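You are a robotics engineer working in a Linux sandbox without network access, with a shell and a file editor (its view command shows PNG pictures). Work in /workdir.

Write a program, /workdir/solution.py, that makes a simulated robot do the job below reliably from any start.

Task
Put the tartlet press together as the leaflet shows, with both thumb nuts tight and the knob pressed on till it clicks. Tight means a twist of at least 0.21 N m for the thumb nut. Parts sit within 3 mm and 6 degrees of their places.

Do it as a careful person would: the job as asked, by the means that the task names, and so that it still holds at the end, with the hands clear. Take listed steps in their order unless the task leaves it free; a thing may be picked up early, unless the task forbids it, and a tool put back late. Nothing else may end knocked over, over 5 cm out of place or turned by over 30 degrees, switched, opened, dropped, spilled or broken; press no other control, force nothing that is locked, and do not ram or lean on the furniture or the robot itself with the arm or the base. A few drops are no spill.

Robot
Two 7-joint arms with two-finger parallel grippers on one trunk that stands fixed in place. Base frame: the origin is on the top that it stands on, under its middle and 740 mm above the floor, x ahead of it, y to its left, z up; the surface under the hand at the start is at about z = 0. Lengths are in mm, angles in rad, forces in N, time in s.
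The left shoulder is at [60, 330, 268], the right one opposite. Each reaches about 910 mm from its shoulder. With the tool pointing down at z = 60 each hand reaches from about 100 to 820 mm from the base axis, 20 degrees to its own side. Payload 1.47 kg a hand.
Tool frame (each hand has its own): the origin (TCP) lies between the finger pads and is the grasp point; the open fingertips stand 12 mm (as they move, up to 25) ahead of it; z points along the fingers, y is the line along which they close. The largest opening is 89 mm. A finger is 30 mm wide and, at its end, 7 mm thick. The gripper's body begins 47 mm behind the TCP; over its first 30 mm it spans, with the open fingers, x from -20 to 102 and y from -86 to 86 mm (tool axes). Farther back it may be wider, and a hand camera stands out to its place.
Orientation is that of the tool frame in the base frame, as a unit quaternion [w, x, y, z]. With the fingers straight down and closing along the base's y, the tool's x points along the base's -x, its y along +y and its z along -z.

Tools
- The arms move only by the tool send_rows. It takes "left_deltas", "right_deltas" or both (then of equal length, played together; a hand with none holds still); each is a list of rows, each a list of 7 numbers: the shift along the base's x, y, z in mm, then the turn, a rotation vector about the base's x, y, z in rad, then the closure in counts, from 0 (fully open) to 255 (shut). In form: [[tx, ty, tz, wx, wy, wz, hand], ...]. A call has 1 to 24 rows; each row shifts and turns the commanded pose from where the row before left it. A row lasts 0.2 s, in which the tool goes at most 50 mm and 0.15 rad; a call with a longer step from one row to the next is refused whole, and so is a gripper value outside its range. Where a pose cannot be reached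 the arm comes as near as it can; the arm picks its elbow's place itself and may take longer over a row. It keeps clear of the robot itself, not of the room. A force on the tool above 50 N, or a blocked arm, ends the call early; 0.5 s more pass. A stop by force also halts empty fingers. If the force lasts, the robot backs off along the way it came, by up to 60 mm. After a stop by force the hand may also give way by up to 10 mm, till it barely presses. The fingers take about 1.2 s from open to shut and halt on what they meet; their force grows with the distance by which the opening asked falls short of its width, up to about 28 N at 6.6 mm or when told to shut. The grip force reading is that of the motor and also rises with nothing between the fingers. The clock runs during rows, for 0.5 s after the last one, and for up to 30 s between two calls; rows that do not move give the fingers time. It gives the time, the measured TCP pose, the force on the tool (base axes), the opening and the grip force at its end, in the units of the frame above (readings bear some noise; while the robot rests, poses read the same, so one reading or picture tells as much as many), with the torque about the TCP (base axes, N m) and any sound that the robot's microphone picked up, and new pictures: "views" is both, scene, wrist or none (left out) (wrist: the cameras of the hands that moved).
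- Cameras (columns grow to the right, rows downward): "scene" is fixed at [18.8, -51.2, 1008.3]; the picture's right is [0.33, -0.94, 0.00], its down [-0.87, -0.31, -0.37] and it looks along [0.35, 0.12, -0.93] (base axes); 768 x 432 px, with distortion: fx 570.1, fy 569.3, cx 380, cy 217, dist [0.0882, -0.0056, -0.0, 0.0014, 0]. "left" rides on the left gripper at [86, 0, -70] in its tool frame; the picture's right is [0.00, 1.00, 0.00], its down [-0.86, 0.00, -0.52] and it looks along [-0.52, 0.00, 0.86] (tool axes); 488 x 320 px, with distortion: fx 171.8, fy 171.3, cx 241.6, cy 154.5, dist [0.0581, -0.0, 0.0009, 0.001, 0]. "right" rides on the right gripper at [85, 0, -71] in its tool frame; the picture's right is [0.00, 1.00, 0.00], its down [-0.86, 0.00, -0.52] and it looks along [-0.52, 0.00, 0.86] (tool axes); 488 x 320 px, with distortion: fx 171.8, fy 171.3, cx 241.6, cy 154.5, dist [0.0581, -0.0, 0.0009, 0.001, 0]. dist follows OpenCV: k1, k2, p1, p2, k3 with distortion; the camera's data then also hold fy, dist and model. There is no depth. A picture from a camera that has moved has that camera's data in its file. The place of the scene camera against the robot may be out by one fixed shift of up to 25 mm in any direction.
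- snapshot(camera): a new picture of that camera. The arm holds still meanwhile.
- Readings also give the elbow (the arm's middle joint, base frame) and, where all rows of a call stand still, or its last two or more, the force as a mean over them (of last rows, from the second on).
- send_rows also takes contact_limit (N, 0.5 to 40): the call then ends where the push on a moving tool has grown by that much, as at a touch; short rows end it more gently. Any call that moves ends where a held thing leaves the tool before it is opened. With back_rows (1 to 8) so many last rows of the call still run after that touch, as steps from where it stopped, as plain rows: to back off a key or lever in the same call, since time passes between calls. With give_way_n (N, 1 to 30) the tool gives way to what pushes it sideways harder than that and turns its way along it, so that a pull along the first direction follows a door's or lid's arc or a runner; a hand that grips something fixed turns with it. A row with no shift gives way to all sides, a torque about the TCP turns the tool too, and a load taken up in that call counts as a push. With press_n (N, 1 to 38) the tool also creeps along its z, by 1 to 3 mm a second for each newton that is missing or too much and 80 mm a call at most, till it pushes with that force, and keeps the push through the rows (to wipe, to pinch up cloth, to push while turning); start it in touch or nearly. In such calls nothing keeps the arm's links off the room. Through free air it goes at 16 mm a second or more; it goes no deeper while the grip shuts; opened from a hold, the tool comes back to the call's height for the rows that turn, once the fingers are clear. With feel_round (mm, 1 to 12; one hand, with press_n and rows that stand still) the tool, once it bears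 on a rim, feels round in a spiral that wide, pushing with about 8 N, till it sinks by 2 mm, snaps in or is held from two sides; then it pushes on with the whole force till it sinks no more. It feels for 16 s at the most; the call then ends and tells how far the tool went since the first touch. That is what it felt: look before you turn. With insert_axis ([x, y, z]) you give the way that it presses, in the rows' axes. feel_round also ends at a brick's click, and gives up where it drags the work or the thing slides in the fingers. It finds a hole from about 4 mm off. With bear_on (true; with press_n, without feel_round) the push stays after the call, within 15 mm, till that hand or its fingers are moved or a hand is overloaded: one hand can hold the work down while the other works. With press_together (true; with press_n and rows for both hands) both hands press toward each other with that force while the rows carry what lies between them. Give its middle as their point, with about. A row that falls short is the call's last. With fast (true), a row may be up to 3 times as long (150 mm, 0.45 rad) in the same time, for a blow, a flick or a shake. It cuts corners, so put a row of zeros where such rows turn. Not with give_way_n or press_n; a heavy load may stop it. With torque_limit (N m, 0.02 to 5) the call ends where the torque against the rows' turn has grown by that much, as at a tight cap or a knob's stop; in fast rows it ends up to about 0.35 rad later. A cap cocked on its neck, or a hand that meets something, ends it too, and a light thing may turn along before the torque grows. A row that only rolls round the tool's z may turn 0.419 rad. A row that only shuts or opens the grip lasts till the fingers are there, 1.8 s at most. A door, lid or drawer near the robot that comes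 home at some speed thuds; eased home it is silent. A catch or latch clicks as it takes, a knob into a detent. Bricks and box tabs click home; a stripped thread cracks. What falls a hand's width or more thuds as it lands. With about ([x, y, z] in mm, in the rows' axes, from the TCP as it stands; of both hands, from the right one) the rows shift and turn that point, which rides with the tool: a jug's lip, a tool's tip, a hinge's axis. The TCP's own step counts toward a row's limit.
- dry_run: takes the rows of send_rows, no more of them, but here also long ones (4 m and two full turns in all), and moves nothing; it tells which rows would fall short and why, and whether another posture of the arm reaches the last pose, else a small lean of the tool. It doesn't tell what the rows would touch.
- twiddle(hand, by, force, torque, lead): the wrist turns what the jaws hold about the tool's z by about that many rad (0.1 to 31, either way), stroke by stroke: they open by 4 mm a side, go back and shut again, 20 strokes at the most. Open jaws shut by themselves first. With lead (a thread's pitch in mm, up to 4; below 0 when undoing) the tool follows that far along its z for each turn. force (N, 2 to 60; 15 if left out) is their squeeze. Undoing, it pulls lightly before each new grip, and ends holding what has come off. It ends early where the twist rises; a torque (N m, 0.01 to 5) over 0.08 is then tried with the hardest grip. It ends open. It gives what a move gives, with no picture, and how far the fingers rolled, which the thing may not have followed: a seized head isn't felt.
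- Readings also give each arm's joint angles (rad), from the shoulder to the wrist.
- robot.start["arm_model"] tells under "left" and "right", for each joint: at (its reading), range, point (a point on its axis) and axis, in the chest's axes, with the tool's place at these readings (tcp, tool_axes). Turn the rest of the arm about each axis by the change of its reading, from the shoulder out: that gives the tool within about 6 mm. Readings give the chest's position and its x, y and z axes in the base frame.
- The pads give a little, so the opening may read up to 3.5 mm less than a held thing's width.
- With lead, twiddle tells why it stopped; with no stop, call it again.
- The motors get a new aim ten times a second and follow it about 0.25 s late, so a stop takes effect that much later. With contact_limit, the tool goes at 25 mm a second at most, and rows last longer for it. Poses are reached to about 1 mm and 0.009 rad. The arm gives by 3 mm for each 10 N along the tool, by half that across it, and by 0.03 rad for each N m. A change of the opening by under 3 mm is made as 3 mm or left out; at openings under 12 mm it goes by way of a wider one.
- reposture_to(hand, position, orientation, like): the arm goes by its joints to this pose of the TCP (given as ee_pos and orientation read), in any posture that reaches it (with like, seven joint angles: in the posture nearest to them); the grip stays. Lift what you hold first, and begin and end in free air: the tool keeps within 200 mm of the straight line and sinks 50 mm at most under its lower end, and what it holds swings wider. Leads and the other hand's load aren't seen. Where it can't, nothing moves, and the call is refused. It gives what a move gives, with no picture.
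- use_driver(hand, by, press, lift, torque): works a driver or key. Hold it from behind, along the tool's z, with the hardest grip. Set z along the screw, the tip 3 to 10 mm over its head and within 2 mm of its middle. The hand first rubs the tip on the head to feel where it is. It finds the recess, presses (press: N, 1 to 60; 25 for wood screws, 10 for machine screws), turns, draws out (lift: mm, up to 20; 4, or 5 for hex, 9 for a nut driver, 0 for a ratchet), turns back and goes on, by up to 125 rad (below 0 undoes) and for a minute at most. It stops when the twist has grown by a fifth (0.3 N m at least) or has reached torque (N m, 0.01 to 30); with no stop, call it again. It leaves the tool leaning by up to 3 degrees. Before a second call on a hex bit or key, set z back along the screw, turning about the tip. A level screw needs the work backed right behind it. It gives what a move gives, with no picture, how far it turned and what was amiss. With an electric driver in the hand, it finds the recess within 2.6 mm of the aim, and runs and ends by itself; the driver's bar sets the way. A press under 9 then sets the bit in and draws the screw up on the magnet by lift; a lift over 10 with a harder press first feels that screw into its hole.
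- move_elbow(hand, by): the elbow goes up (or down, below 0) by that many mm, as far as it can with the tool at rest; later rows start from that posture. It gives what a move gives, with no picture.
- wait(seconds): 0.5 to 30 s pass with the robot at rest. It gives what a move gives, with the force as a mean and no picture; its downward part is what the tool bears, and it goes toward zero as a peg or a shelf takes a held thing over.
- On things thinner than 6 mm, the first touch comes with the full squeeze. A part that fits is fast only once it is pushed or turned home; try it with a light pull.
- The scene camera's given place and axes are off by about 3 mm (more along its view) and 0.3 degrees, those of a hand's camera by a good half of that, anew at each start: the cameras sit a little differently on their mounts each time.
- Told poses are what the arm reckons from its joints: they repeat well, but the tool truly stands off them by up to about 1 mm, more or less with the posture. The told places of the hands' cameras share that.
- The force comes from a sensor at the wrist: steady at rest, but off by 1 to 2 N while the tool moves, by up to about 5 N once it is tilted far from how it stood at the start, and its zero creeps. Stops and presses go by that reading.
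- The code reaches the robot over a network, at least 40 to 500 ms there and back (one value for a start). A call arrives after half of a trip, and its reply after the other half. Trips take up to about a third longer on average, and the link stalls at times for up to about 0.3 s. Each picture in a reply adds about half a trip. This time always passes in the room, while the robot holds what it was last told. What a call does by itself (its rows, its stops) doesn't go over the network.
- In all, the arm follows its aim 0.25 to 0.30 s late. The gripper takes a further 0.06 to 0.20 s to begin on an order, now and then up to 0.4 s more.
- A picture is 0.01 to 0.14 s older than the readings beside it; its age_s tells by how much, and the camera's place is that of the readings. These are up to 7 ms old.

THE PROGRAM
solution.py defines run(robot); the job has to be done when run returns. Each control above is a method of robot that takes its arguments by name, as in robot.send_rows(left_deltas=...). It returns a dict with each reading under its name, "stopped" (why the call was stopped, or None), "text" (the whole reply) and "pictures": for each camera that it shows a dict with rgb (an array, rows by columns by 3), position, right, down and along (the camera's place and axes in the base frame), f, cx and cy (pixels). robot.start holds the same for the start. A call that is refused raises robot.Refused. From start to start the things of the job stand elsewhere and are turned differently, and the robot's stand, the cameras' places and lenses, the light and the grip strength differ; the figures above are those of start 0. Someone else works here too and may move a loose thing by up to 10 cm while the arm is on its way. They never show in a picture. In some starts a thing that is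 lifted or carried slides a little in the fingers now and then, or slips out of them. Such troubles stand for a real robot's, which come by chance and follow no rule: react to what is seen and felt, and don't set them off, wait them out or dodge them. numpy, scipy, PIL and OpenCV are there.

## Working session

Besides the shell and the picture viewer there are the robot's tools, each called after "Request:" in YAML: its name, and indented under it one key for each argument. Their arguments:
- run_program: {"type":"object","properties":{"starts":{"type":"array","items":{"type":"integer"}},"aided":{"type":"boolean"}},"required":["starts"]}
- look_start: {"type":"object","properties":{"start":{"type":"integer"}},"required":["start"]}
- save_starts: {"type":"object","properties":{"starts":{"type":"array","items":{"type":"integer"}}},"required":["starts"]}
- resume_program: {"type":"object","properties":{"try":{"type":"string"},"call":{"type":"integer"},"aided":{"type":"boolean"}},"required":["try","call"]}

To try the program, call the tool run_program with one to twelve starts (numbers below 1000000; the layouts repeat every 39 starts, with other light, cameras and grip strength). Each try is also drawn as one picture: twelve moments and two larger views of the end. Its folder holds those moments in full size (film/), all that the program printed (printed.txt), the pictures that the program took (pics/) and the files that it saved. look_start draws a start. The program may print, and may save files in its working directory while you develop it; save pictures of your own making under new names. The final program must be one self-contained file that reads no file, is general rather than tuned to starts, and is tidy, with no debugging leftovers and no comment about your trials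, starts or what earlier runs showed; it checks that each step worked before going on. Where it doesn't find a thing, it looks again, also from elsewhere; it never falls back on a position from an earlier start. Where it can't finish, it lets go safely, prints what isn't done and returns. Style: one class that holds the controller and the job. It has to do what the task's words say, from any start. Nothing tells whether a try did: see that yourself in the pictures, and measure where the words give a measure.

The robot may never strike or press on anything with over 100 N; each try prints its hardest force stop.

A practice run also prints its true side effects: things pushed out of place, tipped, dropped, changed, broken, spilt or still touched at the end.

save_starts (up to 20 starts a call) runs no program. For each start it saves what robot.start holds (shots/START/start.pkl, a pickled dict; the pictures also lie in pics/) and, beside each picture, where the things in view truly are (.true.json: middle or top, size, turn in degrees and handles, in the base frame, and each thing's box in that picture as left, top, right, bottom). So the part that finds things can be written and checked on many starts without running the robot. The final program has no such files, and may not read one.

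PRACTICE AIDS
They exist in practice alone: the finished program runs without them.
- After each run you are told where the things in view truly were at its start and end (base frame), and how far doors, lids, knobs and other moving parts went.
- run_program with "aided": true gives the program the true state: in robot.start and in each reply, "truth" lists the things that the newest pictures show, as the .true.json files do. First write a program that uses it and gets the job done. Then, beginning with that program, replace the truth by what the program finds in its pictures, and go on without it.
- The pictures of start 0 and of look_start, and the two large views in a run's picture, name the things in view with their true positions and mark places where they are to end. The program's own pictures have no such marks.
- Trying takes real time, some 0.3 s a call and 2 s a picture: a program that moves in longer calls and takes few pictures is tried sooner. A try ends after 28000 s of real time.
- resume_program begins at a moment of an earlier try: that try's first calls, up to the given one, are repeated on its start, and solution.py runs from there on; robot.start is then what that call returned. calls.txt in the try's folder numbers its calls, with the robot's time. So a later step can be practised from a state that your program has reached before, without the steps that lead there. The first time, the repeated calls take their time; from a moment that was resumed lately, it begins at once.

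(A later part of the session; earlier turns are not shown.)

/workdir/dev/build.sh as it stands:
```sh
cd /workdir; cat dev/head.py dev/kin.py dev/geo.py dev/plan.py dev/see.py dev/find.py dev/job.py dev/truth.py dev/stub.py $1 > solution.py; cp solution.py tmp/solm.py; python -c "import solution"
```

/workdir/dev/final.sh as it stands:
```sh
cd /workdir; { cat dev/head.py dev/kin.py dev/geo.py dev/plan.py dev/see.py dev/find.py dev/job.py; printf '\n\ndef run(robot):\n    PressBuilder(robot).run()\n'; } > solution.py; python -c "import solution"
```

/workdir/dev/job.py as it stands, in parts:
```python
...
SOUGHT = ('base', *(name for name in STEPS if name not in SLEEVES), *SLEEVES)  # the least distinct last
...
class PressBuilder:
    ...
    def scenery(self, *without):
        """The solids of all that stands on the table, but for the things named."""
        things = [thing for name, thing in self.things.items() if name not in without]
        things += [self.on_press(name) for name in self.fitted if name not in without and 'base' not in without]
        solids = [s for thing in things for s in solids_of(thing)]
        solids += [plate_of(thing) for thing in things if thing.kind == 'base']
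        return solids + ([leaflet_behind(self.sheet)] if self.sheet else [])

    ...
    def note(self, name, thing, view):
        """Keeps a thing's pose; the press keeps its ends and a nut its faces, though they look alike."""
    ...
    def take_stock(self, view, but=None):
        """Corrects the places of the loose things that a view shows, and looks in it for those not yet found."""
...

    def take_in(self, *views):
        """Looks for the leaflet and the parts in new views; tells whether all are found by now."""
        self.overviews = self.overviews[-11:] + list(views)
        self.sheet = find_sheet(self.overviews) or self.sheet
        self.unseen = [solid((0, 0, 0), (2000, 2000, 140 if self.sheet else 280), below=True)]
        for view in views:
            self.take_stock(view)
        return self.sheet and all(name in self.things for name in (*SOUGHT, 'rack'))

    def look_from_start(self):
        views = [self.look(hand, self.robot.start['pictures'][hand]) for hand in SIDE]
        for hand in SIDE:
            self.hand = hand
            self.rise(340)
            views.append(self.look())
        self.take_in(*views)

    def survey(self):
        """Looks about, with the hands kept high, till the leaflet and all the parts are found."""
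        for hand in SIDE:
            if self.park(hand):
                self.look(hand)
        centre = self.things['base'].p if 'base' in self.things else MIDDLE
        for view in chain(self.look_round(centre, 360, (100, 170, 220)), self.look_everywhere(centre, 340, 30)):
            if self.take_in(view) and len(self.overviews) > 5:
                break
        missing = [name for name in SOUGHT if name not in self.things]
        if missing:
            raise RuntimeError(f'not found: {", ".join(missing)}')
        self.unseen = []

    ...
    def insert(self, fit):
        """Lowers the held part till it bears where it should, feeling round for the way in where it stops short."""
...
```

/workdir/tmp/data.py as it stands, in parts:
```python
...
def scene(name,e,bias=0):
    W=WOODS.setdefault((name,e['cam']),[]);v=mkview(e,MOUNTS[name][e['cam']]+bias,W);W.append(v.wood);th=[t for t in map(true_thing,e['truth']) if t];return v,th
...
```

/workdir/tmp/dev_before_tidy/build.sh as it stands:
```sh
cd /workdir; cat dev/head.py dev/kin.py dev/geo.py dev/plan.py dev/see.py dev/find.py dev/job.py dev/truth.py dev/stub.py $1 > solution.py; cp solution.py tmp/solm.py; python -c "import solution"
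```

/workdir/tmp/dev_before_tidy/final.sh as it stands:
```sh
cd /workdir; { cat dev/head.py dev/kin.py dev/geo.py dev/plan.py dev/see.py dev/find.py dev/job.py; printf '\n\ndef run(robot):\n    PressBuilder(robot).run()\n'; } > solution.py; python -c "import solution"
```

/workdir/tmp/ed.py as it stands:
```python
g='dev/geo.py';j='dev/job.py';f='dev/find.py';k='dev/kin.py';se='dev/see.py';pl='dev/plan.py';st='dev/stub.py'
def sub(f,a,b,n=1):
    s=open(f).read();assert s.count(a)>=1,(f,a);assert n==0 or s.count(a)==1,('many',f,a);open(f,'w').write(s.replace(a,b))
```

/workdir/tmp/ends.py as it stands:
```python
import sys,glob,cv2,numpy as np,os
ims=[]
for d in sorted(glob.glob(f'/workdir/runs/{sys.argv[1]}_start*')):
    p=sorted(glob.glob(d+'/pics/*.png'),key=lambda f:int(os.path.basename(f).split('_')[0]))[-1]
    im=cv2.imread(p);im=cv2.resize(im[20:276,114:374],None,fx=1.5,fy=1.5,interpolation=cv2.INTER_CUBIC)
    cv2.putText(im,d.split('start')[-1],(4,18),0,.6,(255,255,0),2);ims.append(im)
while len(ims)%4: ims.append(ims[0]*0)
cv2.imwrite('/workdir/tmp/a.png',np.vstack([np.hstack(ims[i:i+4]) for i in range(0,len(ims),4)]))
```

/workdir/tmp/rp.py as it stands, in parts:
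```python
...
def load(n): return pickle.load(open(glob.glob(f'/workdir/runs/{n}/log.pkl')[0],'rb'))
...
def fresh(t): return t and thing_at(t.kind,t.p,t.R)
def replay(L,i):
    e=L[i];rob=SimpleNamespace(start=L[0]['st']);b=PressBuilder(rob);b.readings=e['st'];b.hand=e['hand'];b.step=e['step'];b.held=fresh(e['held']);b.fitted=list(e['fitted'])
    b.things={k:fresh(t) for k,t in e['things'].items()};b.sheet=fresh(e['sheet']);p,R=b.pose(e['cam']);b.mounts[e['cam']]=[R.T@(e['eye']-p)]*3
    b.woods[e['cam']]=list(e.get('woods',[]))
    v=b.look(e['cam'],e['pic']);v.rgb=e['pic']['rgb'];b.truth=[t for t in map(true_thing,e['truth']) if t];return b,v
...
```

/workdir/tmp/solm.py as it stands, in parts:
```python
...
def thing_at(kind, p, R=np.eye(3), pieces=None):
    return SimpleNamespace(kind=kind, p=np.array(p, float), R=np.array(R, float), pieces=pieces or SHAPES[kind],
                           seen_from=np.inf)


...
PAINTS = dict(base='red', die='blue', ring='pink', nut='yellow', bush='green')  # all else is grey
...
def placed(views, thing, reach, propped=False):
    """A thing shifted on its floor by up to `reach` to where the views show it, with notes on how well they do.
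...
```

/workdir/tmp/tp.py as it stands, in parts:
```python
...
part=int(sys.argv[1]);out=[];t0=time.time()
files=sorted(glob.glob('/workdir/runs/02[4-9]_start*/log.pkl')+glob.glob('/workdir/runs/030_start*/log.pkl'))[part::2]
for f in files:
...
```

```bash
cd /workdir; cat > tmp/e3.py <<'E'
import sys;sys.path.insert(0,'tmp')
from ed import *
sub(j,'''    def take_in(self, *views):
''','''    def tell_apart(self, view):
        """The punch's head is like the tin: while one of them is missing, the other may have been taken for it."""
        for name, other in (('tin', 'punch'), ('punch', 'tin')):
            if name in self.things and other not in self.things:
                view.blockers = view.robot + self.scenery(name)
                same, swapped = (placed([view], thing_at(kind, self.things[name].p), 14) for kind in (name, other))
                if min(same.shown, swapped.shown) > 0.75 and swapped.evidence > same.evidence + 1.2:
                    del self.things[name]
                    return self.note(other, swapped.thing, view)

    def take_in(self, *views):
''')
sub(j,'''        for view in views:
            self.take_stock(view)
''','''        for view in views:
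            self.tell_apart(view)
            self.take_stock(view)
''')
sub(j,'''        if missing:
            raise RuntimeError(f'not found''','''        if missing:  # the grey things may have been mixed up, so they are all sought anew
            self.things = {name: thing for name, thing in self.things.items() if thing.kind in PAINTS}
            raise RuntimeError(f'not found''')
E
python tmp/e3.py; sh dev/build.sh; awk 'length>120' dev/job.py; cat > tmp/sv.py <<'E'
import sys;sys.path.insert(0,'tmp')
from rp import *
part=int(sys.argv[1]);t0=time.time()
files=sorted(glob.glob('/workdir/runs/02[4-9]_start*/log.pkl')+glob.glob('/workdir/runs/030_start*/log.pkl'))[::-1][part::2]
for f in files:
    L=pickle.load(open(f,'rb'));n=f.split('/')[-2];T=[];B=None;swaps=[];done=None
    for i,e in enumerate(L):
        if e['tag'] not in('look_from_start','survey'): break
        b,v=replay(L,i);T+=b.truth
        if B is None: B=b;B.things={};B.sheet=None
        B.sheet=fresh(e['sheet'])
        before=set(B.things);B.tell_apart(v)
        if set(B.things)!=before: swaps.append((i,before-set(B.things)))
        B.take_stock(v)
        if all(k in B.things for k in(*SOUGHT,'rack')) and i>=5: done=i;break
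    bad={k:round(min([norm((u.centre-t.p)[:2]) for u in T if u.kind==t.kind],default=-1)) for k,t in B.things.items()}
    print(n,'done',done,'of',i,'swaps',swaps,'bad',{k:e for k,e in bad.items() if e>12},'missing',[k for k in SOUGHT if k not in B.things],flush=True)
    if time.time()-t0>330: break
E
(python tmp/sv.py 0 > tmp/i0.txt 2>&1 & python tmp/sv.py 1 > tmp/i1.txt 2>&1; wait); cat tmp/i0.txt tmp/i1.txt | wc -l;  cat tmp/i0.txt tmp/i1.txt | grep -v "swaps \[\] bad {} missing \[\]"
```

```text
45
030_start433 done 9 of 9 swaps [(8, {'tin'})] bad {} missing []
024_start399 done None of 22 swaps [] bad {} missing ['sleeve 1', 'sleeve 2']
```

```bash
cd /workdir; sh dev/final.sh; cp solution.py tmp/final_b.py; diff tmp/final_a.py solution.py; awk 'length>120' solution.py | wc -l; grep -c -i -E "truth|open\(|pickle|aided" solution.py; ls runs | sed 's/.*start//' | sort -n | uniq | tail -11 | tr '\n' ' '
```

```text
746a747
> BRIDGE_ENDS = (52, -52, 66, -66)  # good only for fetching it out of a corner
1185a1187,1196
>     def tell_apart(self, view):
>         """The punch's head is like the tin: while one of them is missing, the other may have been taken for it."""
>         for name, other in (('tin', 'punch'), ('punch', 'tin')):
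>             if name in self.things and other not in self.things:
>                 view.blockers = view.robot + self.scenery(name)
>                 same, swapped = (placed([view], thing_at(kind, self.things[name].p), 14) for kind in (name, other))
>                 if min(same.shown, swapped.shown) > 0.75 and swapped.evidence > same.evidence + 1.2:
>                     del self.things[name]
>                     return self.note(other, swapped.thing, view)
> 
1191a1203
>             self.tell_apart(view)
1213c1225,1226
<         if missing:
---
>         if missing:  # the grey things may have been mixed up, so they are all sought anew
>             self.things = {name: thing for name, thing in self.things.items() if thing.kind in PAINTS}
1277c1290
<     def grasp_plans(self, hand, name, part, leans=(0,), least=70, slant=0, askew=False):
---
>     def grasp_plans(self, hand, name, part, leans=(0,), least=70, slant=0, askew=False, asides=None):
1283c1296
<         for aside, up in [(0, 0)] if is_spun(part) else product(ASIDES.get(part.kind, [0]), (0, 3)):
---
>         for aside, up in [(0, 0)] if is_spun(part) else product(asides or ASIDES.get(part.kind, [0]), (0, 3)):
1324a1338,1339
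>         if part.kind == 'bridge':
>             yield from self.by_cost(self.grasp_plans(hand, name, part, some, asides=BRIDGE_ENDS) for hand in SIDE)
1406c1421
<         if self.held.R[2, 2] > -0.98 or self.misses > 1:
---
>         if self.held.R[2, 2] > -0.98 or abs(self.held.p[0]) > 45 or self.misses > 1:
0
0
433 1000 1121 1242 1363 1484 1605 1726 1847 1968 2089 
```

Request:
run_program:
  starts: [3900,3942,3982,4024,4064,4106,4149,4192,4235,4278,4321,4364]
  aided: false

```text
start 3900: the program ran to its end; ended at 782 s after 490 calls; force stops 0; side effects: none; picture: runs/031_start3900/film.png
truly, at the start (base frame, mm): tartlet press base middle [328.0, 105.0, 67.0], turned 175.0 degrees; press die middle [99.0, 141.0, 12.0], turned -82.0 degrees; fluted tartlet tin middle [424.0, 275.0, 11.0], turned 21.0 degrees; press punch middle [379.0, 459.0, 58.0], turned -48.0 degrees; spacer sleeve middle [214.0, 455.0, 52.0], turned -90.0 degrees; spacer sleeve middle [215.0, 375.0, 52.0], turned -90.0 degrees; press bridge middle [445.0, -248.0, 8.0], turned -41.0 degrees; guide bush middle [168.0, -53.0, 12.0], turned 151.0 degrees; stop ring middle [302.0, -329.0, 5.0], turned -154.0 degrees; thumb nut middle [380.0, 208.0, 7.0], turned -94.0 degrees; thumb nut middle [226.0, -77.0, 7.0], turned -147.0 degrees; palm knob middle [515.0, -36.0, 18.0], turned -129.0 degrees; leaflet middle [620.0, 237.0, 133.0], turned -88.0 degrees; peg rack middle [215.0, 415.0, 17.0], turned -90.0 degrees
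truly, at the end (base frame, mm): tartlet press base middle [328.0, 105.0, 67.0], turned 175.0 degrees; press die middle [327.0, 105.0, 33.0], turned -172.0 degrees; fluted tartlet tin middle [328.0, 105.0, 44.0], turned -26.0 degrees; press punch middle [329.0, 106.0, 93.0], turned -98.0 degrees; spacer sleeve middle [390.0, 99.0, 61.0], turned -34.0 degrees; spacer sleeve middle [266.0, 110.0, 61.0], turned 66.0 degrees; press bridge middle [328.0, 105.0, 109.0], turned -5.0 degrees; guide bush middle [329.0, 105.0, 117.0], turned 103.0 degrees; thumb nut middle [390.0, 99.0, 124.0], turned -58.0 degrees; thumb nut middle [266.0, 110.0, 124.0], turned 39.0 degrees; palm knob middle [329.0, 106.0, 157.0], turned -89.0 degrees
ring: the ring has moved
ring: the ring has moved

start 3942: the program ran to its end; ended at 746 s after 512 calls; force stops 0; side effects: none; picture: runs/031_start3942/film.png
truly, at the start (base frame, mm): tartlet press base middle [382.0, 210.0, 67.0], turned -137.0 degrees; press die middle [97.0, 215.0, 12.0], turned -70.0 degrees; fluted tartlet tin middle [221.0, 150.0, 11.0], turned 64.0 degrees; press punch middle [360.0, 416.0, 58.0], turned -81.0 degrees; spacer sleeve middle [205.0, 557.0, 52.0], turned -91.0 degrees; spacer sleeve middle [204.0, 477.0, 52.0], turned -91.0 degrees; press bridge middle [333.0, -47.0, 8.0], turned 48.0 degrees; guide bush middle [352.0, 58.0, 12.0], turned -160.0 degrees; stop ring middle [204.0, -67.0, 5.0], turned -72.0 degrees; thumb nut middle [457.0, 20.0, 7.0], turned 171.0 degrees; thumb nut middle [248.0, 64.0, 7.0], turned -54.0 degrees; palm knob middle [314.0, -202.0, 18.0], turned -174.0 degrees; peg rack middle [204.0, 517.0, 17.0], turned -91.0 degrees; leaflet middle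 [620.0, 272.0, 133.0], turned -84.0 degrees
truly, at the end (base frame, mm): tartlet press base middle [381.0, 210.0, 67.0], turned -137.0 degrees; press die middle [381.0, 209.0, 33.0], turned 20.0 degrees; fluted tartlet tin middle [382.0, 209.0, 44.0], turned 19.0 degrees; press punch middle [382.0, 209.0, 93.0], turned -80.0 degrees; spacer sleeve middle [336.0, 167.0, 61.0], turned -138.0 degrees; spacer sleeve middle [427.0, 253.0, 61.0], turned 90.0 degrees; press bridge middle [381.0, 210.0, 109.0], turned 43.0 degrees; guide bush middle [382.0, 210.0, 117.0], turned -160.0 degrees; stop ring middle [382.0, 209.0, 134.0], turned -71.0 degrees; thumb nut middle [427.0, 252.0, 124.0], turned -125.0 degrees; thumb nut middle [336.0, 168.0, 124.0], turned 38.0 degrees; palm knob middle [382.0, 209.0, 157.0], turned -67.0 degrees

start 3982: the program ran to its end; ended at 1042 s after 556 calls; force stops 0; side effects: none; picture: runs/031_start3982/film.png
truly, at the start (base frame, mm): tartlet press base middle [160.0, 122.0, 67.0], turned 61.0 degrees; press die middle [125.0, 515.0, 12.0], turned 128.0 degrees; fluted tartlet tin middle [424.0, 333.0, 11.0], turned 169.0 degrees; press punch middle [201.0, 346.0, 58.0], turned -17.0 degrees; spacer sleeve middle [238.0, 514.0, 52.0], turned -96.0 degrees; spacer sleeve middle [230.0, 434.0, 52.0], turned -96.0 degrees; press bridge middle [399.0, 96.0, 8.0], turned -178.0 degrees; guide bush middle [29.0, 79.0, 12.0], turned 28.0 degrees; stop ring middle [416.0, -11.0, 5.0], turned -79.0 degrees; thumb nut middle [52.0, -74.0, 7.0], turned -162.0 degrees; thumb nut middle [296.0, 16.0, 7.0], turned -166.0 degrees; palm knob middle [173.0, -151.0, 18.0], turned -168.0 degrees; leaflet middle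 [606.0, 338.0, 133.0], turned -90.0 degrees; peg rack middle [234.0, 474.0, 17.0], turned -96.0 degrees
truly, at the end (base frame, mm): tartlet press base middle [160.0, 122.0, 67.0], turned 61.0 degrees; press die middle [161.0, 121.0, 33.0], turned -156.0 degrees; fluted tartlet tin middle [161.0, 122.0, 44.0], turned 91.0 degrees; press punch middle [161.0, 123.0, 93.0], turned 162.0 degrees; spacer sleeve middle [190.0, 176.0, 61.0], turned 106.0 degrees; spacer sleeve middle [131.0, 67.0, 61.0], turned 84.0 degrees; press bridge middle [161.0, 122.0, 109.0], turned -119.0 degrees; guide bush middle [161.0, 122.0, 117.0], turned 46.0 degrees; stop ring middle [161.0, 122.0, 134.0], turned -1.0 degrees; thumb nut middle [190.0, 176.0, 124.0], turned -154.0 degrees; thumb nut middle [130.0, 68.0, 124.0], turned -176.0 degrees; palm knob middle [161.0, 123.0, 157.0], turned -108.0 degrees
nut 1: the nut 1 has moved

start 4024: the program ran to its end; ended at 1041 s after 675 calls; force stops 0; side effects: none; picture: runs/031_start4024/film.png
truly, at the start (base frame, mm): tartlet press base middle [301.0, 213.0, 67.0], turned -99.0 degrees; press die middle [172.0, 218.0, 12.0], turned 47.0 degrees; fluted tartlet tin middle [130.0, 509.0, 11.0], turned 11.0 degrees; press punch middle [454.0, 237.0, 58.0], turned 106.0 degrees; spacer sleeve middle [331.0, 533.0, 52.0], turned -111.0 degrees; spacer sleeve middle [302.0, 459.0, 52.0], turned -111.0 degrees; press bridge middle [418.0, 11.0, 8.0], turned 83.0 degrees; guide bush middle [277.0, 53.0, 12.0], turned -52.0 degrees; stop ring middle [282.0, -227.0, 5.0], turned 170.0 degrees; thumb nut middle [357.0, -232.0, 7.0], turned -43.0 degrees; thumb nut middle [355.0, -36.0, 7.0], turned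 167.0 degrees; palm knob middle [129.0, 34.0, 18.0], turned -39.0 degrees; leaflet middle [633.0, 367.0, 133.0], turned -86.0 degrees; peg rack middle [316.0, 496.0, 17.0], turned -111.0 degrees
truly, at the end (base frame, mm): tartlet press base middle [300.0, 213.0, 67.0], turned -99.0 degrees; press die middle [300.0, 212.0, 33.0], turned 77.0 degrees; fluted tartlet tin middle [301.0, 213.0, 44.0], turned -146.0 degrees; press punch middle [301.0, 213.0, 93.0], turned 76.0 degrees; spacer sleeve middle [310.0, 274.0, 61.0], turned -68.0 degrees; spacer sleeve middle [290.0, 152.0, 61.0], turned -130.0 degrees; press bridge middle [300.0, 213.0, 109.0], turned 81.0 degrees; guide bush middle [301.0, 213.0, 117.0], turned -88.0 degrees; stop ring middle [301.0, 213.0, 134.0], turned 108.0 degrees; thumb nut middle [291.0, 151.0, 124.0], turned -39.0 degrees; thumb nut middle [310.0, 274.0, 124.0], turned 157.0 degrees; palm knob middle [301.0, 213.0, 157.0], turned -40.0 degrees
tin: the part slipped out of the fingers
sleeve 2: the part slipped out of the fingers
bridge: the part slipped out of the fingers
bush: the part slipped out of the fingers

start 4064: the program ran to its end; ended at 824 s after 532 calls; force stops 0; side effects: none; picture: runs/031_start4064/film.png
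truly, at the start (base frame, mm): tartlet press base middle [307.0, 221.0, 67.0], turned -147.0 degrees; press die middle [188.0, 424.0, 12.0], turned 122.0 degrees; fluted tartlet tin middle [153.0, 266.0, 11.0], turned -120.0 degrees; press punch middle [363.0, 579.0, 58.0], turned -51.0 degrees; spacer sleeve middle [494.0, 483.0, 52.0], turned -139.0 degrees; spacer sleeve middle [434.0, 431.0, 52.0], turned -139.0 degrees; press bridge middle [315.0, 36.0, 8.0], turned -127.0 degrees; guide bush middle [118.0, 169.0, 12.0], turned -83.0 degrees; thumb nut middle [222.0, 335.0, 7.0], turned 177.0 degrees; thumb nut middle [446.0, 203.0, 7.0], turned -130.0 degrees; leaflet middle [515.0, -19.0, 133.0], turned -135.0 degrees; peg rack middle [464.0, 457.0, 17.0], turned -139.0 degrees
truly, at the end (base frame, mm): tartlet press base middle [307.0, 221.0, 67.0], turned -147.0 degrees; press die middle [308.0, 221.0, 33.0], turned -57.0 degrees; fluted tartlet tin middle [308.0, 222.0, 44.0], turned -44.0 degrees; press punch middle [307.0, 222.0, 93.0], turned -81.0 degrees; spacer sleeve middle [256.0, 187.0, 61.0], turned 178.0 degrees; spacer sleeve middle [359.0, 255.0, 61.0], turned 159.0 degrees; press bridge middle [308.0, 222.0, 109.0], turned -147.0 degrees; guide bush middle [307.0, 222.0, 117.0], turned -22.0 degrees; stop ring middle [307.0, 222.0, 134.0], turned 158.0 degrees; thumb nut middle [255.0, 187.0, 124.0], turned -43.0 degrees; thumb nut middle [359.0, 255.0, 124.0], turned -125.0 degrees; palm knob middle [307.0, 222.0, 157.0], turned 21.0 degrees

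start 4106: the program ran to its end; ended at 1106 s after 581 calls; force stops 0; side effects: none; picture: runs/031_start4106/film.png
truly, at the start (base frame, mm): tartlet press base middle [471.0, 232.0, 67.0], turned 21.0 degrees; press die middle [237.0, 415.0, 12.0], turned 88.0 degrees; fluted tartlet tin middle [177.0, 252.0, 11.0], turned -147.0 degrees; press punch middle [590.0, 363.0, 58.0], turned -82.0 degrees; spacer sleeve middle [427.0, 539.0, 52.0], turned -169.0 degrees; spacer sleeve middle [349.0, 523.0, 52.0], turned -169.0 degrees; press bridge middle [162.0, 41.0, 8.0], turned -13.0 degrees; guide bush middle [44.0, 136.0, 12.0], turned -25.0 degrees; thumb nut middle [214.0, 183.0, 7.0], turned -79.0 degrees; thumb nut middle [360.0, 87.0, 7.0], turned 27.0 degrees; palm knob middle [85.0, -74.0, 18.0], turned 115.0 degrees; peg rack middle [388.0, 531.0, 17.0], turned -169.0 degrees; leaflet middle [614.0, 73.0, 133.0], turned -131.0 degrees
truly, at the end (base frame, mm): tartlet press base middle [471.0, 232.0, 67.0], turned 21.0 degrees; press die middle [470.0, 232.0, 33.0], turned 132.0 degrees; fluted tartlet tin middle [471.0, 232.0, 44.0], turned -162.0 degrees; press punch middle [472.0, 232.0, 93.0], turned -97.0 degrees; spacer sleeve middle [528.0, 254.0, 61.0], turned 162.0 degrees; spacer sleeve middle [413.0, 209.0, 61.0], turned 147.0 degrees; press bridge middle [471.0, 231.0, 109.0], turned 21.0 degrees; guide bush middle [471.0, 232.0, 117.0], turned -25.0 degrees; thumb nut middle [413.0, 209.0, 124.0], turned -104.0 degrees; thumb nut middle [528.0, 254.0, 124.0], turned 4.0 degrees; palm knob middle [472.0, 232.0, 157.0], turned -155.0 degrees

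start 4149: the program ran to its end; ended at 717 s after 500 calls; force stops 0; side effects: none; picture: runs/031_start4149/film.png
truly, at the start (base frame, mm): tartlet press base middle [283.0, 184.0, 67.0], turned -147.0 degrees; fluted tartlet tin middle [386.0, 79.0, 11.0], turned -16.0 degrees; press punch middle [539.0, 297.0, 58.0], turned -110.0 degrees; spacer sleeve middle [431.0, 502.0, 52.0], turned -114.0 degrees; spacer sleeve middle [398.0, 429.0, 52.0], turned -114.0 degrees; press bridge middle [308.0, -66.0, 8.0], turned -138.0 degrees; guide bush middle [213.0, -58.0, 12.0], turned 65.0 degrees; stop ring middle [153.0, 48.0, 5.0], turned 117.0 degrees; thumb nut middle [119.0, 116.0, 7.0], turned -141.0 degrees; thumb nut middle [77.0, -133.0, 7.0], turned -1.0 degrees; palm knob middle [76.0, 65.0, 18.0], turned -90.0 degrees; leaflet middle [635.0, 58.0, 133.0], turned -132.0 degrees; peg rack middle [415.0, 465.0, 17.0], turned -114.0 degrees
truly, at the end (base frame, mm): tartlet press base middle [283.0, 184.0, 67.0], turned -147.0 degrees; press die middle [283.0, 184.0, 33.0], turned 113.0 degrees; fluted tartlet tin middle [283.0, 184.0, 44.0], turned 44.0 degrees; press punch middle [284.0, 184.0, 93.0], turned -155.0 degrees; spacer sleeve middle [231.0, 150.0, 61.0], turned -99.0 degrees; spacer sleeve middle [335.0, 218.0, 61.0], turned -160.0 degrees; press bridge middle [283.0, 184.0, 109.0], turned -147.0 degrees; guide bush middle [284.0, 184.0, 117.0], turned 35.0 degrees; stop ring middle [284.0, 184.0, 134.0], turned 145.0 degrees; thumb nut middle [335.0, 218.0, 124.0], turned -163.0 degrees; thumb nut middle [231.0, 150.0, 124.0], turned 39.0 degrees; palm knob middle [284.0, 184.0, 157.0], turned -44.0 degrees
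die: the die has moved

start 4192: the program ran to its end; ended at 922 s after 586 calls; force stops 0; side effects: none; picture: runs/031_start4192/film.png
truly, at the start (base frame, mm): tartlet press base middle [296.0, 207.0, 67.0], turned -140.0 degrees; press die middle [310.0, 463.0, 12.0], turned 74.0 degrees; fluted tartlet tin middle [503.0, 282.0, 11.0], turned 125.0 degrees; press punch middle [575.0, 604.0, 58.0], turned 127.0 degrees; spacer sleeve middle [605.0, 479.0, 52.0], turned -136.0 degrees; spacer sleeve middle [547.0, 424.0, 52.0], turned -136.0 degrees; press bridge middle [157.0, -126.0, 8.0], turned -174.0 degrees; guide bush middle [75.0, 105.0, 12.0], turned -89.0 degrees; stop ring middle [163.0, 99.0, 5.0], turned -29.0 degrees; thumb nut middle [182.0, 259.0, 7.0], turned 78.0 degrees; thumb nut middle [265.0, 397.0, 7.0], turned 134.0 degrees; palm knob middle [378.0, 128.0, 18.0], turned 131.0 degrees; leaflet middle [554.0, 24.0, 133.0], turned -129.0 degrees; peg rack middle [576.0, 451.0, 17.0], turned -136.0 degrees
truly, at the end (base frame, mm): tartlet press base middle [296.0, 207.0, 67.0], turned -140.0 degrees; press die middle [295.0, 206.0, 33.0], turned 14.0 degrees; fluted tartlet tin middle [296.0, 206.0, 44.0], turned -173.0 degrees; press punch middle [295.0, 207.0, 93.0], turned 52.0 degrees; spacer sleeve middle [248.0, 167.0, 61.0], turned 135.0 degrees; spacer sleeve middle [343.0, 246.0, 61.0], turned -143.0 degrees; press bridge middle [295.0, 207.0, 109.0], turned -141.0 degrees; guide bush middle [295.0, 207.0, 117.0], turned -74.0 degrees; stop ring middle [295.0, 207.0, 134.0], turned -59.0 degrees; thumb nut middle [248.0, 167.0, 124.0], turned 85.0 degrees; thumb nut middle [343.0, 246.0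, 124.0], turned 27.0 degrees; palm knob middle [295.0, 207.0, 157.0], turned 136.0 degrees
tin: the tin is not where it was
sleeve 2: the part slipped out of the fingers

start 4235: the program ran to its end; ended at 775 s after 531 calls; force stops 0; side effects: none; picture: runs/031_start4235/film.png
truly, at the start (base frame, mm): tartlet press base middle [363.0, 313.0, 67.0], turned -178.0 degrees; press die middle [439.0, 443.0, 12.0], turned -73.0 degrees; fluted tartlet tin middle [187.0, 304.0, 11.0], turned 18.0 degrees; press punch middle [332.0, 469.0, 58.0], turned -33.0 degrees; spacer sleeve middle [168.0, 482.0, 52.0], turned -58.0 degrees; spacer sleeve middle [211.0, 414.0, 52.0], turned -58.0 degrees; press bridge middle [353.0, -21.0, 8.0], turned 71.0 degrees; guide bush middle [292.0, 163.0, 12.0], turned -117.0 degrees; stop ring middle [181.0, 114.0, 5.0], turned -158.0 degrees; thumb nut middle [229.0, -24.0, 7.0], turned 153.0 degrees; thumb nut middle [234.0, 189.0, 7.0], turned -105.0 degrees; palm knob middle [280.0, -184.0, 18.0], turned 27.0 degrees; peg rack middle [190.0, 448.0, 17.0], turned -58.0 degrees; leaflet middle [603.0, 231.0, 133.0], turned -88.0 degrees
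truly, at the end (base frame, mm): tartlet press base middle [363.0, 313.0, 67.0], turned -178.0 degrees; press die middle [362.0, 313.0, 33.0], turned -117.0 degrees; fluted tartlet tin middle [363.0, 313.0, 44.0], turned -41.0 degrees; press punch middle [364.0, 313.0, 93.0], turned -63.0 degrees; spacer sleeve middle [301.0, 311.0, 61.0], turned 46.0 degrees; spacer sleeve middle [425.0, 315.0, 61.0], turned 175.0 degrees; press bridge middle [363.0, 313.0, 109.0], turned -178.0 degrees; guide bush middle [364.0, 313.0, 117.0], turned -44.0 degrees; stop ring middle [364.0, 313.0, 134.0], turned -179.0 degrees; thumb nut middle [301.0, 311.0, 124.0], turned -140.0 degrees; thumb nut middle [425.0, 315.0, 124.0], turned -114.0 degrees; palm knob middle [364.0, 313.0, 157.0], turned 102.0 degrees
die: the die has moved
bridge: the part slipped out of the fingers

start 4278: the program ran to its end; ended at 754 s after 514 calls; force stops 0; side effects: none; picture: runs/031_start4278/film.png
truly, at the start (base frame, mm): tartlet press base middle [235.0, 50.0, 67.0], turned -39.0 degrees; press die middle [568.0, 272.0, 12.0], turned 113.0 degrees; fluted tartlet tin middle [445.0, 101.0, 11.0], turned 130.0 degrees; press punch middle [379.0, 167.0, 58.0], turned 110.0 degrees; spacer sleeve middle [412.0, 348.0, 52.0], turned -157.0 degrees; spacer sleeve middle [338.0, 317.0, 52.0], turned -157.0 degrees; press bridge middle [255.0, -190.0, 8.0], turned 74.0 degrees; guide bush middle [57.0, -136.0, 12.0], turned 122.0 degrees; stop ring middle [106.0, -15.0, 5.0], turned -15.0 degrees; thumb nut middle [66.0, 94.0, 7.0], turned 130.0 degrees; thumb nut middle [-52.0, -110.0, 7.0], turned -141.0 degrees; palm knob middle [178.0, -113.0, 18.0], turned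 5.0 degrees; leaflet middle [553.0, -41.0, 133.0], turned -143.0 degrees; peg rack middle [375.0, 332.0, 17.0], turned -157.0 degrees
truly, at the end (base frame, mm): tartlet press base middle [235.0, 50.0, 67.0], turned -39.0 degrees; press die middle [235.0, 51.0, 33.0], turned 66.0 degrees; fluted tartlet tin middle [234.0, 50.0, 44.0], turned 55.0 degrees; press punch middle [234.0, 49.0, 93.0], turned 140.0 degrees; press bridge middle [234.0, 50.0, 109.0], turned 141.0 degrees; guide bush middle [235.0, 49.0, 117.0], turned 118.0 degrees; stop ring middle [235.0, 49.0, 134.0], turned -2.0 degrees; thumb nut middle [282.0, 11.0, 124.0], turned -147.0 degrees; thumb nut middle [187.0, 90.0, 124.0], turned 104.0 degrees; palm knob middle [234.0, 49.0, 157.0], turned 4.0 degrees
die: the part slipped out of the fingers

start 4321: the program ran to its end; ended at 1095 s after 616 calls; force stops 0; side effects: none; picture: runs/031_start4321/film.png
truly, at the start (base frame, mm): tartlet press base middle [501.0, 215.0, 67.0], turned -148.0 degrees; press die middle [190.0, 256.0, 12.0], turned -168.0 degrees; fluted tartlet tin middle [231.0, 38.0, 11.0], turned -19.0 degrees; press punch middle [262.0, 381.0, 58.0], turned -127.0 degrees; spacer sleeve middle [476.0, 383.0, 52.0], turned -137.0 degrees; spacer sleeve middle [418.0, 328.0, 52.0], turned -137.0 degrees; press bridge middle [75.0, 150.0, 8.0], turned -138.0 degrees; guide bush middle [126.0, 56.0, 12.0], turned 174.0 degrees; stop ring middle [-142.0, -81.0, 5.0], turned -150.0 degrees; thumb nut middle [158.0, -39.0, 7.0], turned -4.0 degrees; thumb nut middle [-37.0, 89.0, 7.0], turned 8.0 degrees; palm knob middle [305.0, -213.0, 18.0], turned -14.0 degrees; leaflet middle [582.0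, -41.0, 133.0], turned -138.0 degrees; peg rack middle [447.0, 355.0, 17.0], turned -137.0 degrees
truly, at the end (base frame, mm): tartlet press base middle [500.0, 215.0, 67.0], turned -149.0 degrees; press die middle [501.0, 215.0, 33.0], turned 103.0 degrees; fluted tartlet tin middle [501.0, 215.0, 44.0], turned 117.0 degrees; press punch middle [500.0, 215.0, 93.0], turned 53.0 degrees; spacer sleeve middle [448.0, 183.0, 61.0], turned -173.0 degrees; spacer sleeve middle [554.0, 247.0, 61.0], turned 133.0 degrees; press bridge middle [500.0, 215.0, 109.0], turned -148.0 degrees; guide bush middle [500.0, 215.0, 117.0], turned -137.0 degrees; stop ring middle [500.0, 215.0, 134.0], turned 93.0 degrees; thumb nut middle [553.0, 247.0, 124.0], turned 60.0 degrees; thumb nut middle [448.0, 183.0, 124.0], turned -41.0 degrees; palm knob middle [500.0, 215.0, 157.0], turned 16.0 degrees
die: the die has moved

start 4364: the program ran to its end; ended at 937 s after 534 calls; force stops 0; side effects: none; picture: runs/031_start4364/film.png
truly, at the start (base frame, mm): tartlet press base middle [320.0, 173.0, 67.0], turned -133.0 degrees; press die middle [514.0, 200.0, 12.0], turned 60.0 degrees; fluted tartlet tin middle [599.0, 279.0, 11.0], turned -179.0 degrees; press punch middle [210.0, 430.0, 58.0], turned 115.0 degrees; spacer sleeve middle [567.0, 454.0, 52.0], turned -117.0 degrees; spacer sleeve middle [530.0, 382.0, 52.0], turned -117.0 degrees; press bridge middle [279.0, -225.0, 8.0], turned 62.0 degrees; guide bush middle [346.0, 34.0, 12.0], turned -8.0 degrees; stop ring middle [-83.0, -9.0, 5.0], turned -95.0 degrees; thumb nut middle [282.0, -25.0, 7.0], turned 92.0 degrees; thumb nut middle [397.0, 307.0, 7.0], turned 107.0 degrees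; palm knob middle [122.0, 72.0, 18.0], turned 45.0 degrees; leaflet middle [602.0, 11.0, 133.0], turned -141.0 degrees; peg rack middle [548.0, 418.0, 17.0], turned -117.0 degrees
truly, at the end (base frame, mm): tartlet press base middle [320.0, 174.0, 67.0], turned -132.0 degrees; press die middle [320.0, 174.0, 33.0], turned 90.0 degrees; fluted tartlet tin middle [320.0, 173.0, 44.0], turned 137.0 degrees; press punch middle [321.0, 173.0, 93.0], turned -81.0 degrees; spacer sleeve middle [279.0, 128.0, 61.0], turned 90.0 degrees; spacer sleeve middle [362.0, 219.0, 61.0], turned -177.0 degrees; press bridge middle [320.0, 174.0, 109.0], turned 48.0 degrees; guide bush middle [320.0, 174.0, 117.0], turned -24.0 degrees; stop ring middle [321.0, 174.0, 134.0], turned -96.0 degrees; thumb nut middle [279.0, 128.0, 124.0], turned 105.0 degrees; thumb nut middle [362.0, 220.0, 124.0], turned 90.0 degrees; palm knob middle [321.0, 173.0, 157.0], turned -31.0 degrees
```

```bash
cd /workdir; cmp solution.py tmp/final_b.py && echo "solution.py is the tried file"; python -c "import solution; print(solution.run)"; grep -c -i -E "truth|open\(|pickle|aided" solution.py; for d in runs/031_start*; do echo "$d: $(tr '\n' ';' < $d/printed.txt)"; done; echo slips: $(cat runs/031_start*/printed.txt | grep -c slipped); python tmp/ends.py 031; ls runs/031_start4278/pics | grep png | sort -n | tail -32 | tr '\n' ' '
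```

```text
solution.py is the tried file
<function run at 0x7f2944f2aac0>
0
runs/031_start3900: ring: the ring has moved;ring: the ring has moved;
runs/031_start3942: 
runs/031_start3982: nut 1: the nut 1 has moved;
runs/031_start4024: tin: the part slipped out of the fingers;sleeve 2: the part slipped out of the fingers;bridge: the part slipped out of the fingers;bush: the part slipped out of the fingers;
runs/031_start4064: 
runs/031_start4106: 
runs/031_start4149: die: the die has moved;
runs/031_start4192: tin: the tin is not where it was;sleeve 2: the part slipped out of the fingers;
runs/031_start4235: die: the die has moved;bridge: the part slipped out of the fingers;
runs/031_start4278: die: the part slipped out of the fingers;
runs/031_start4321: die: the die has moved;
runs/031_start4364: 
slips: 7
295_right.png 298_right.png 352_right.png 357_right.png 361_right.png 367_right.png 375_right.png 377_right.png 431_right.png 439_left.png 443_left.png 448_left.png 457_left.png 459_left.png 466_left.png 470_left.png 474_left.png 479_left.png 486_left.png 489_left.png 497_left.png 501_left.png 506_left.png 515_left.png 517_left.png 523_left.png 527_left.png 531_left.png 536_left.png 545_left.png 547_left.png 561_left.png 
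```

View /workdir/tmp/a.png

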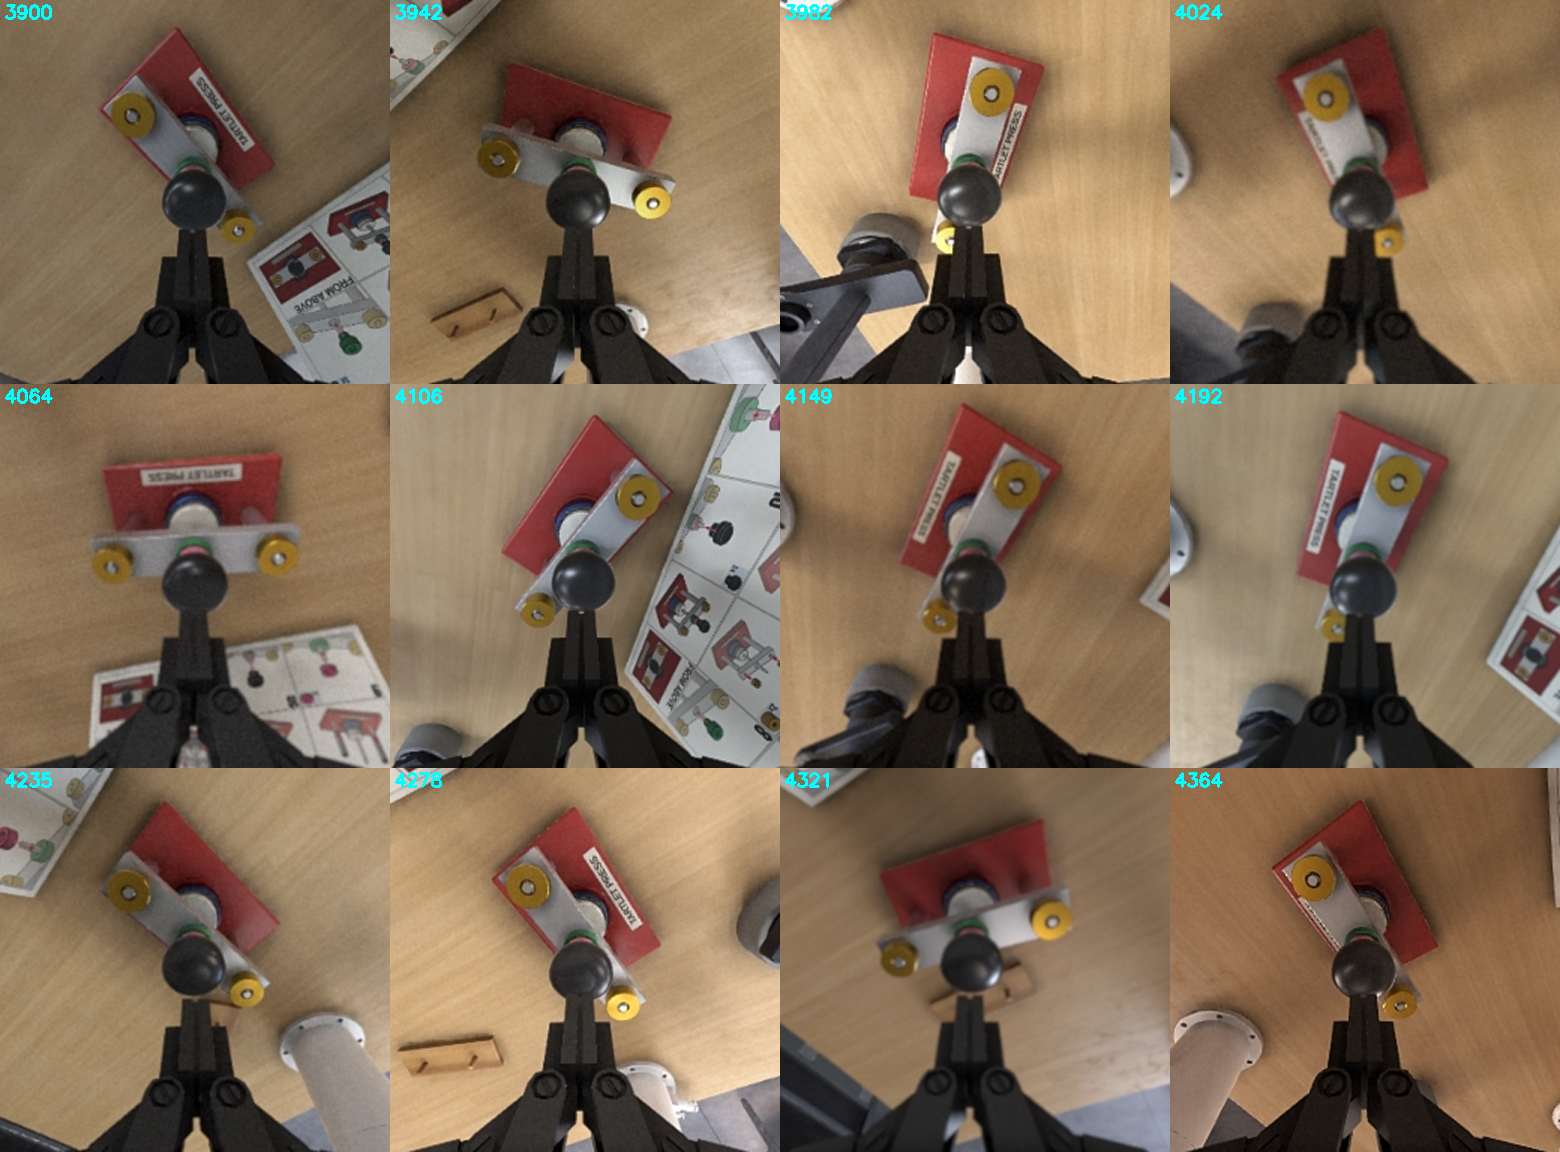

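View /workdir/runs/031_start4278/film.png

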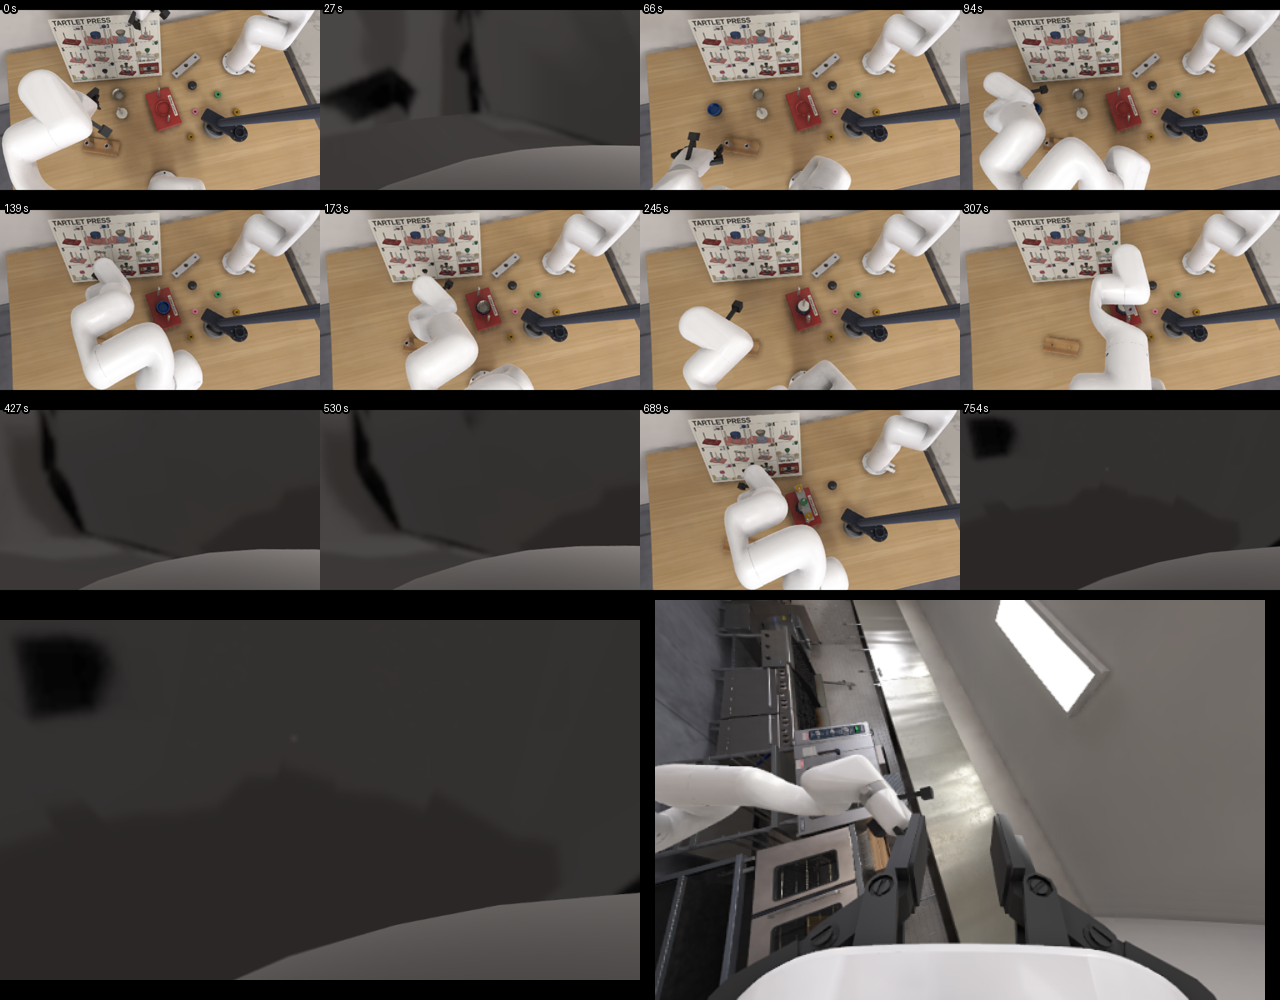

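```bash
cd /workdir; python - <<'E'
import json,glob,cv2,numpy as np
d='runs/031_start4278/pics/'
for f in sorted(glob.glob(d+'*scene*.json'))[:1]: print(f,json.load(open(f)).get('position'))
print(sorted(glob.glob(d+'000*')))
ims=[]
for n in('298_right','352_right','431_right','439_left','466_left','497_left'):
    im=cv2.imread(d+n+'.png');cv2.putText(im,n,(4,18),0,.6,(255,255,0),2);ims.append(im)
cv2.imwrite('tmp/a.png',np.vstack([np.hstack(ims[:3]),np.hstack(ims[3:])]))
for f in sorted(glob.glob('shots/*/pics/*scene.json')):
    s=int(f.split('/')[1])
    if s%39==4278%39: print(s,json.load(open(f)).get('position'))
E
tail -4 runs/031_start4278/calls.txt
```

```text
runs/031_start4278/pics/000_scene.json [126.6, 294.6, 1027.2]
['runs/031_start4278/pics/000_left.json', 'runs/031_start4278/pics/000_left.png', 'runs/031_start4278/pics/000_right.json', 'runs/031_start4278/pics/000_right.png', 'runs/031_start4278/pics/000_scene.json', 'runs/031_start4278/pics/000_scene.png']
27 [-246.2, 263.9, 1323.6]
511 748.8 s snapshot
512 750.1 s send_rows
513 752.2 s reposture_to
514 754.1 s reposture_to
```

View /workdir/tmp/a.png

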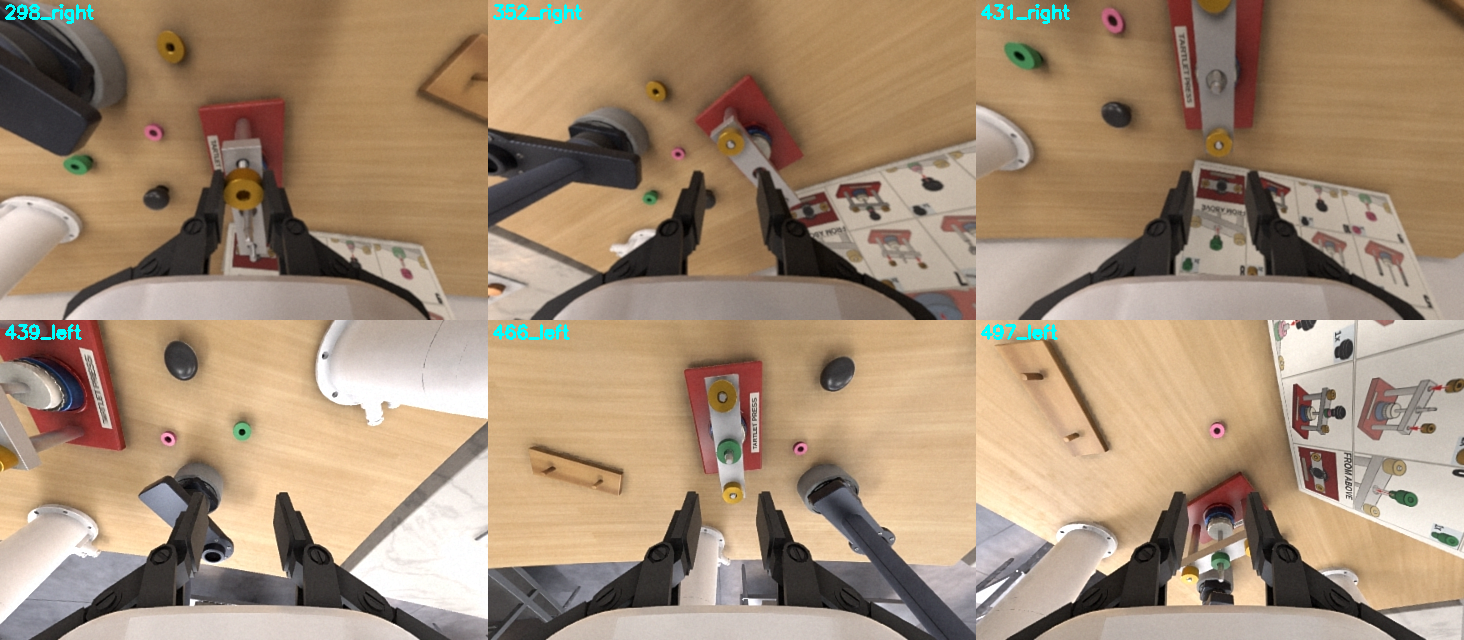

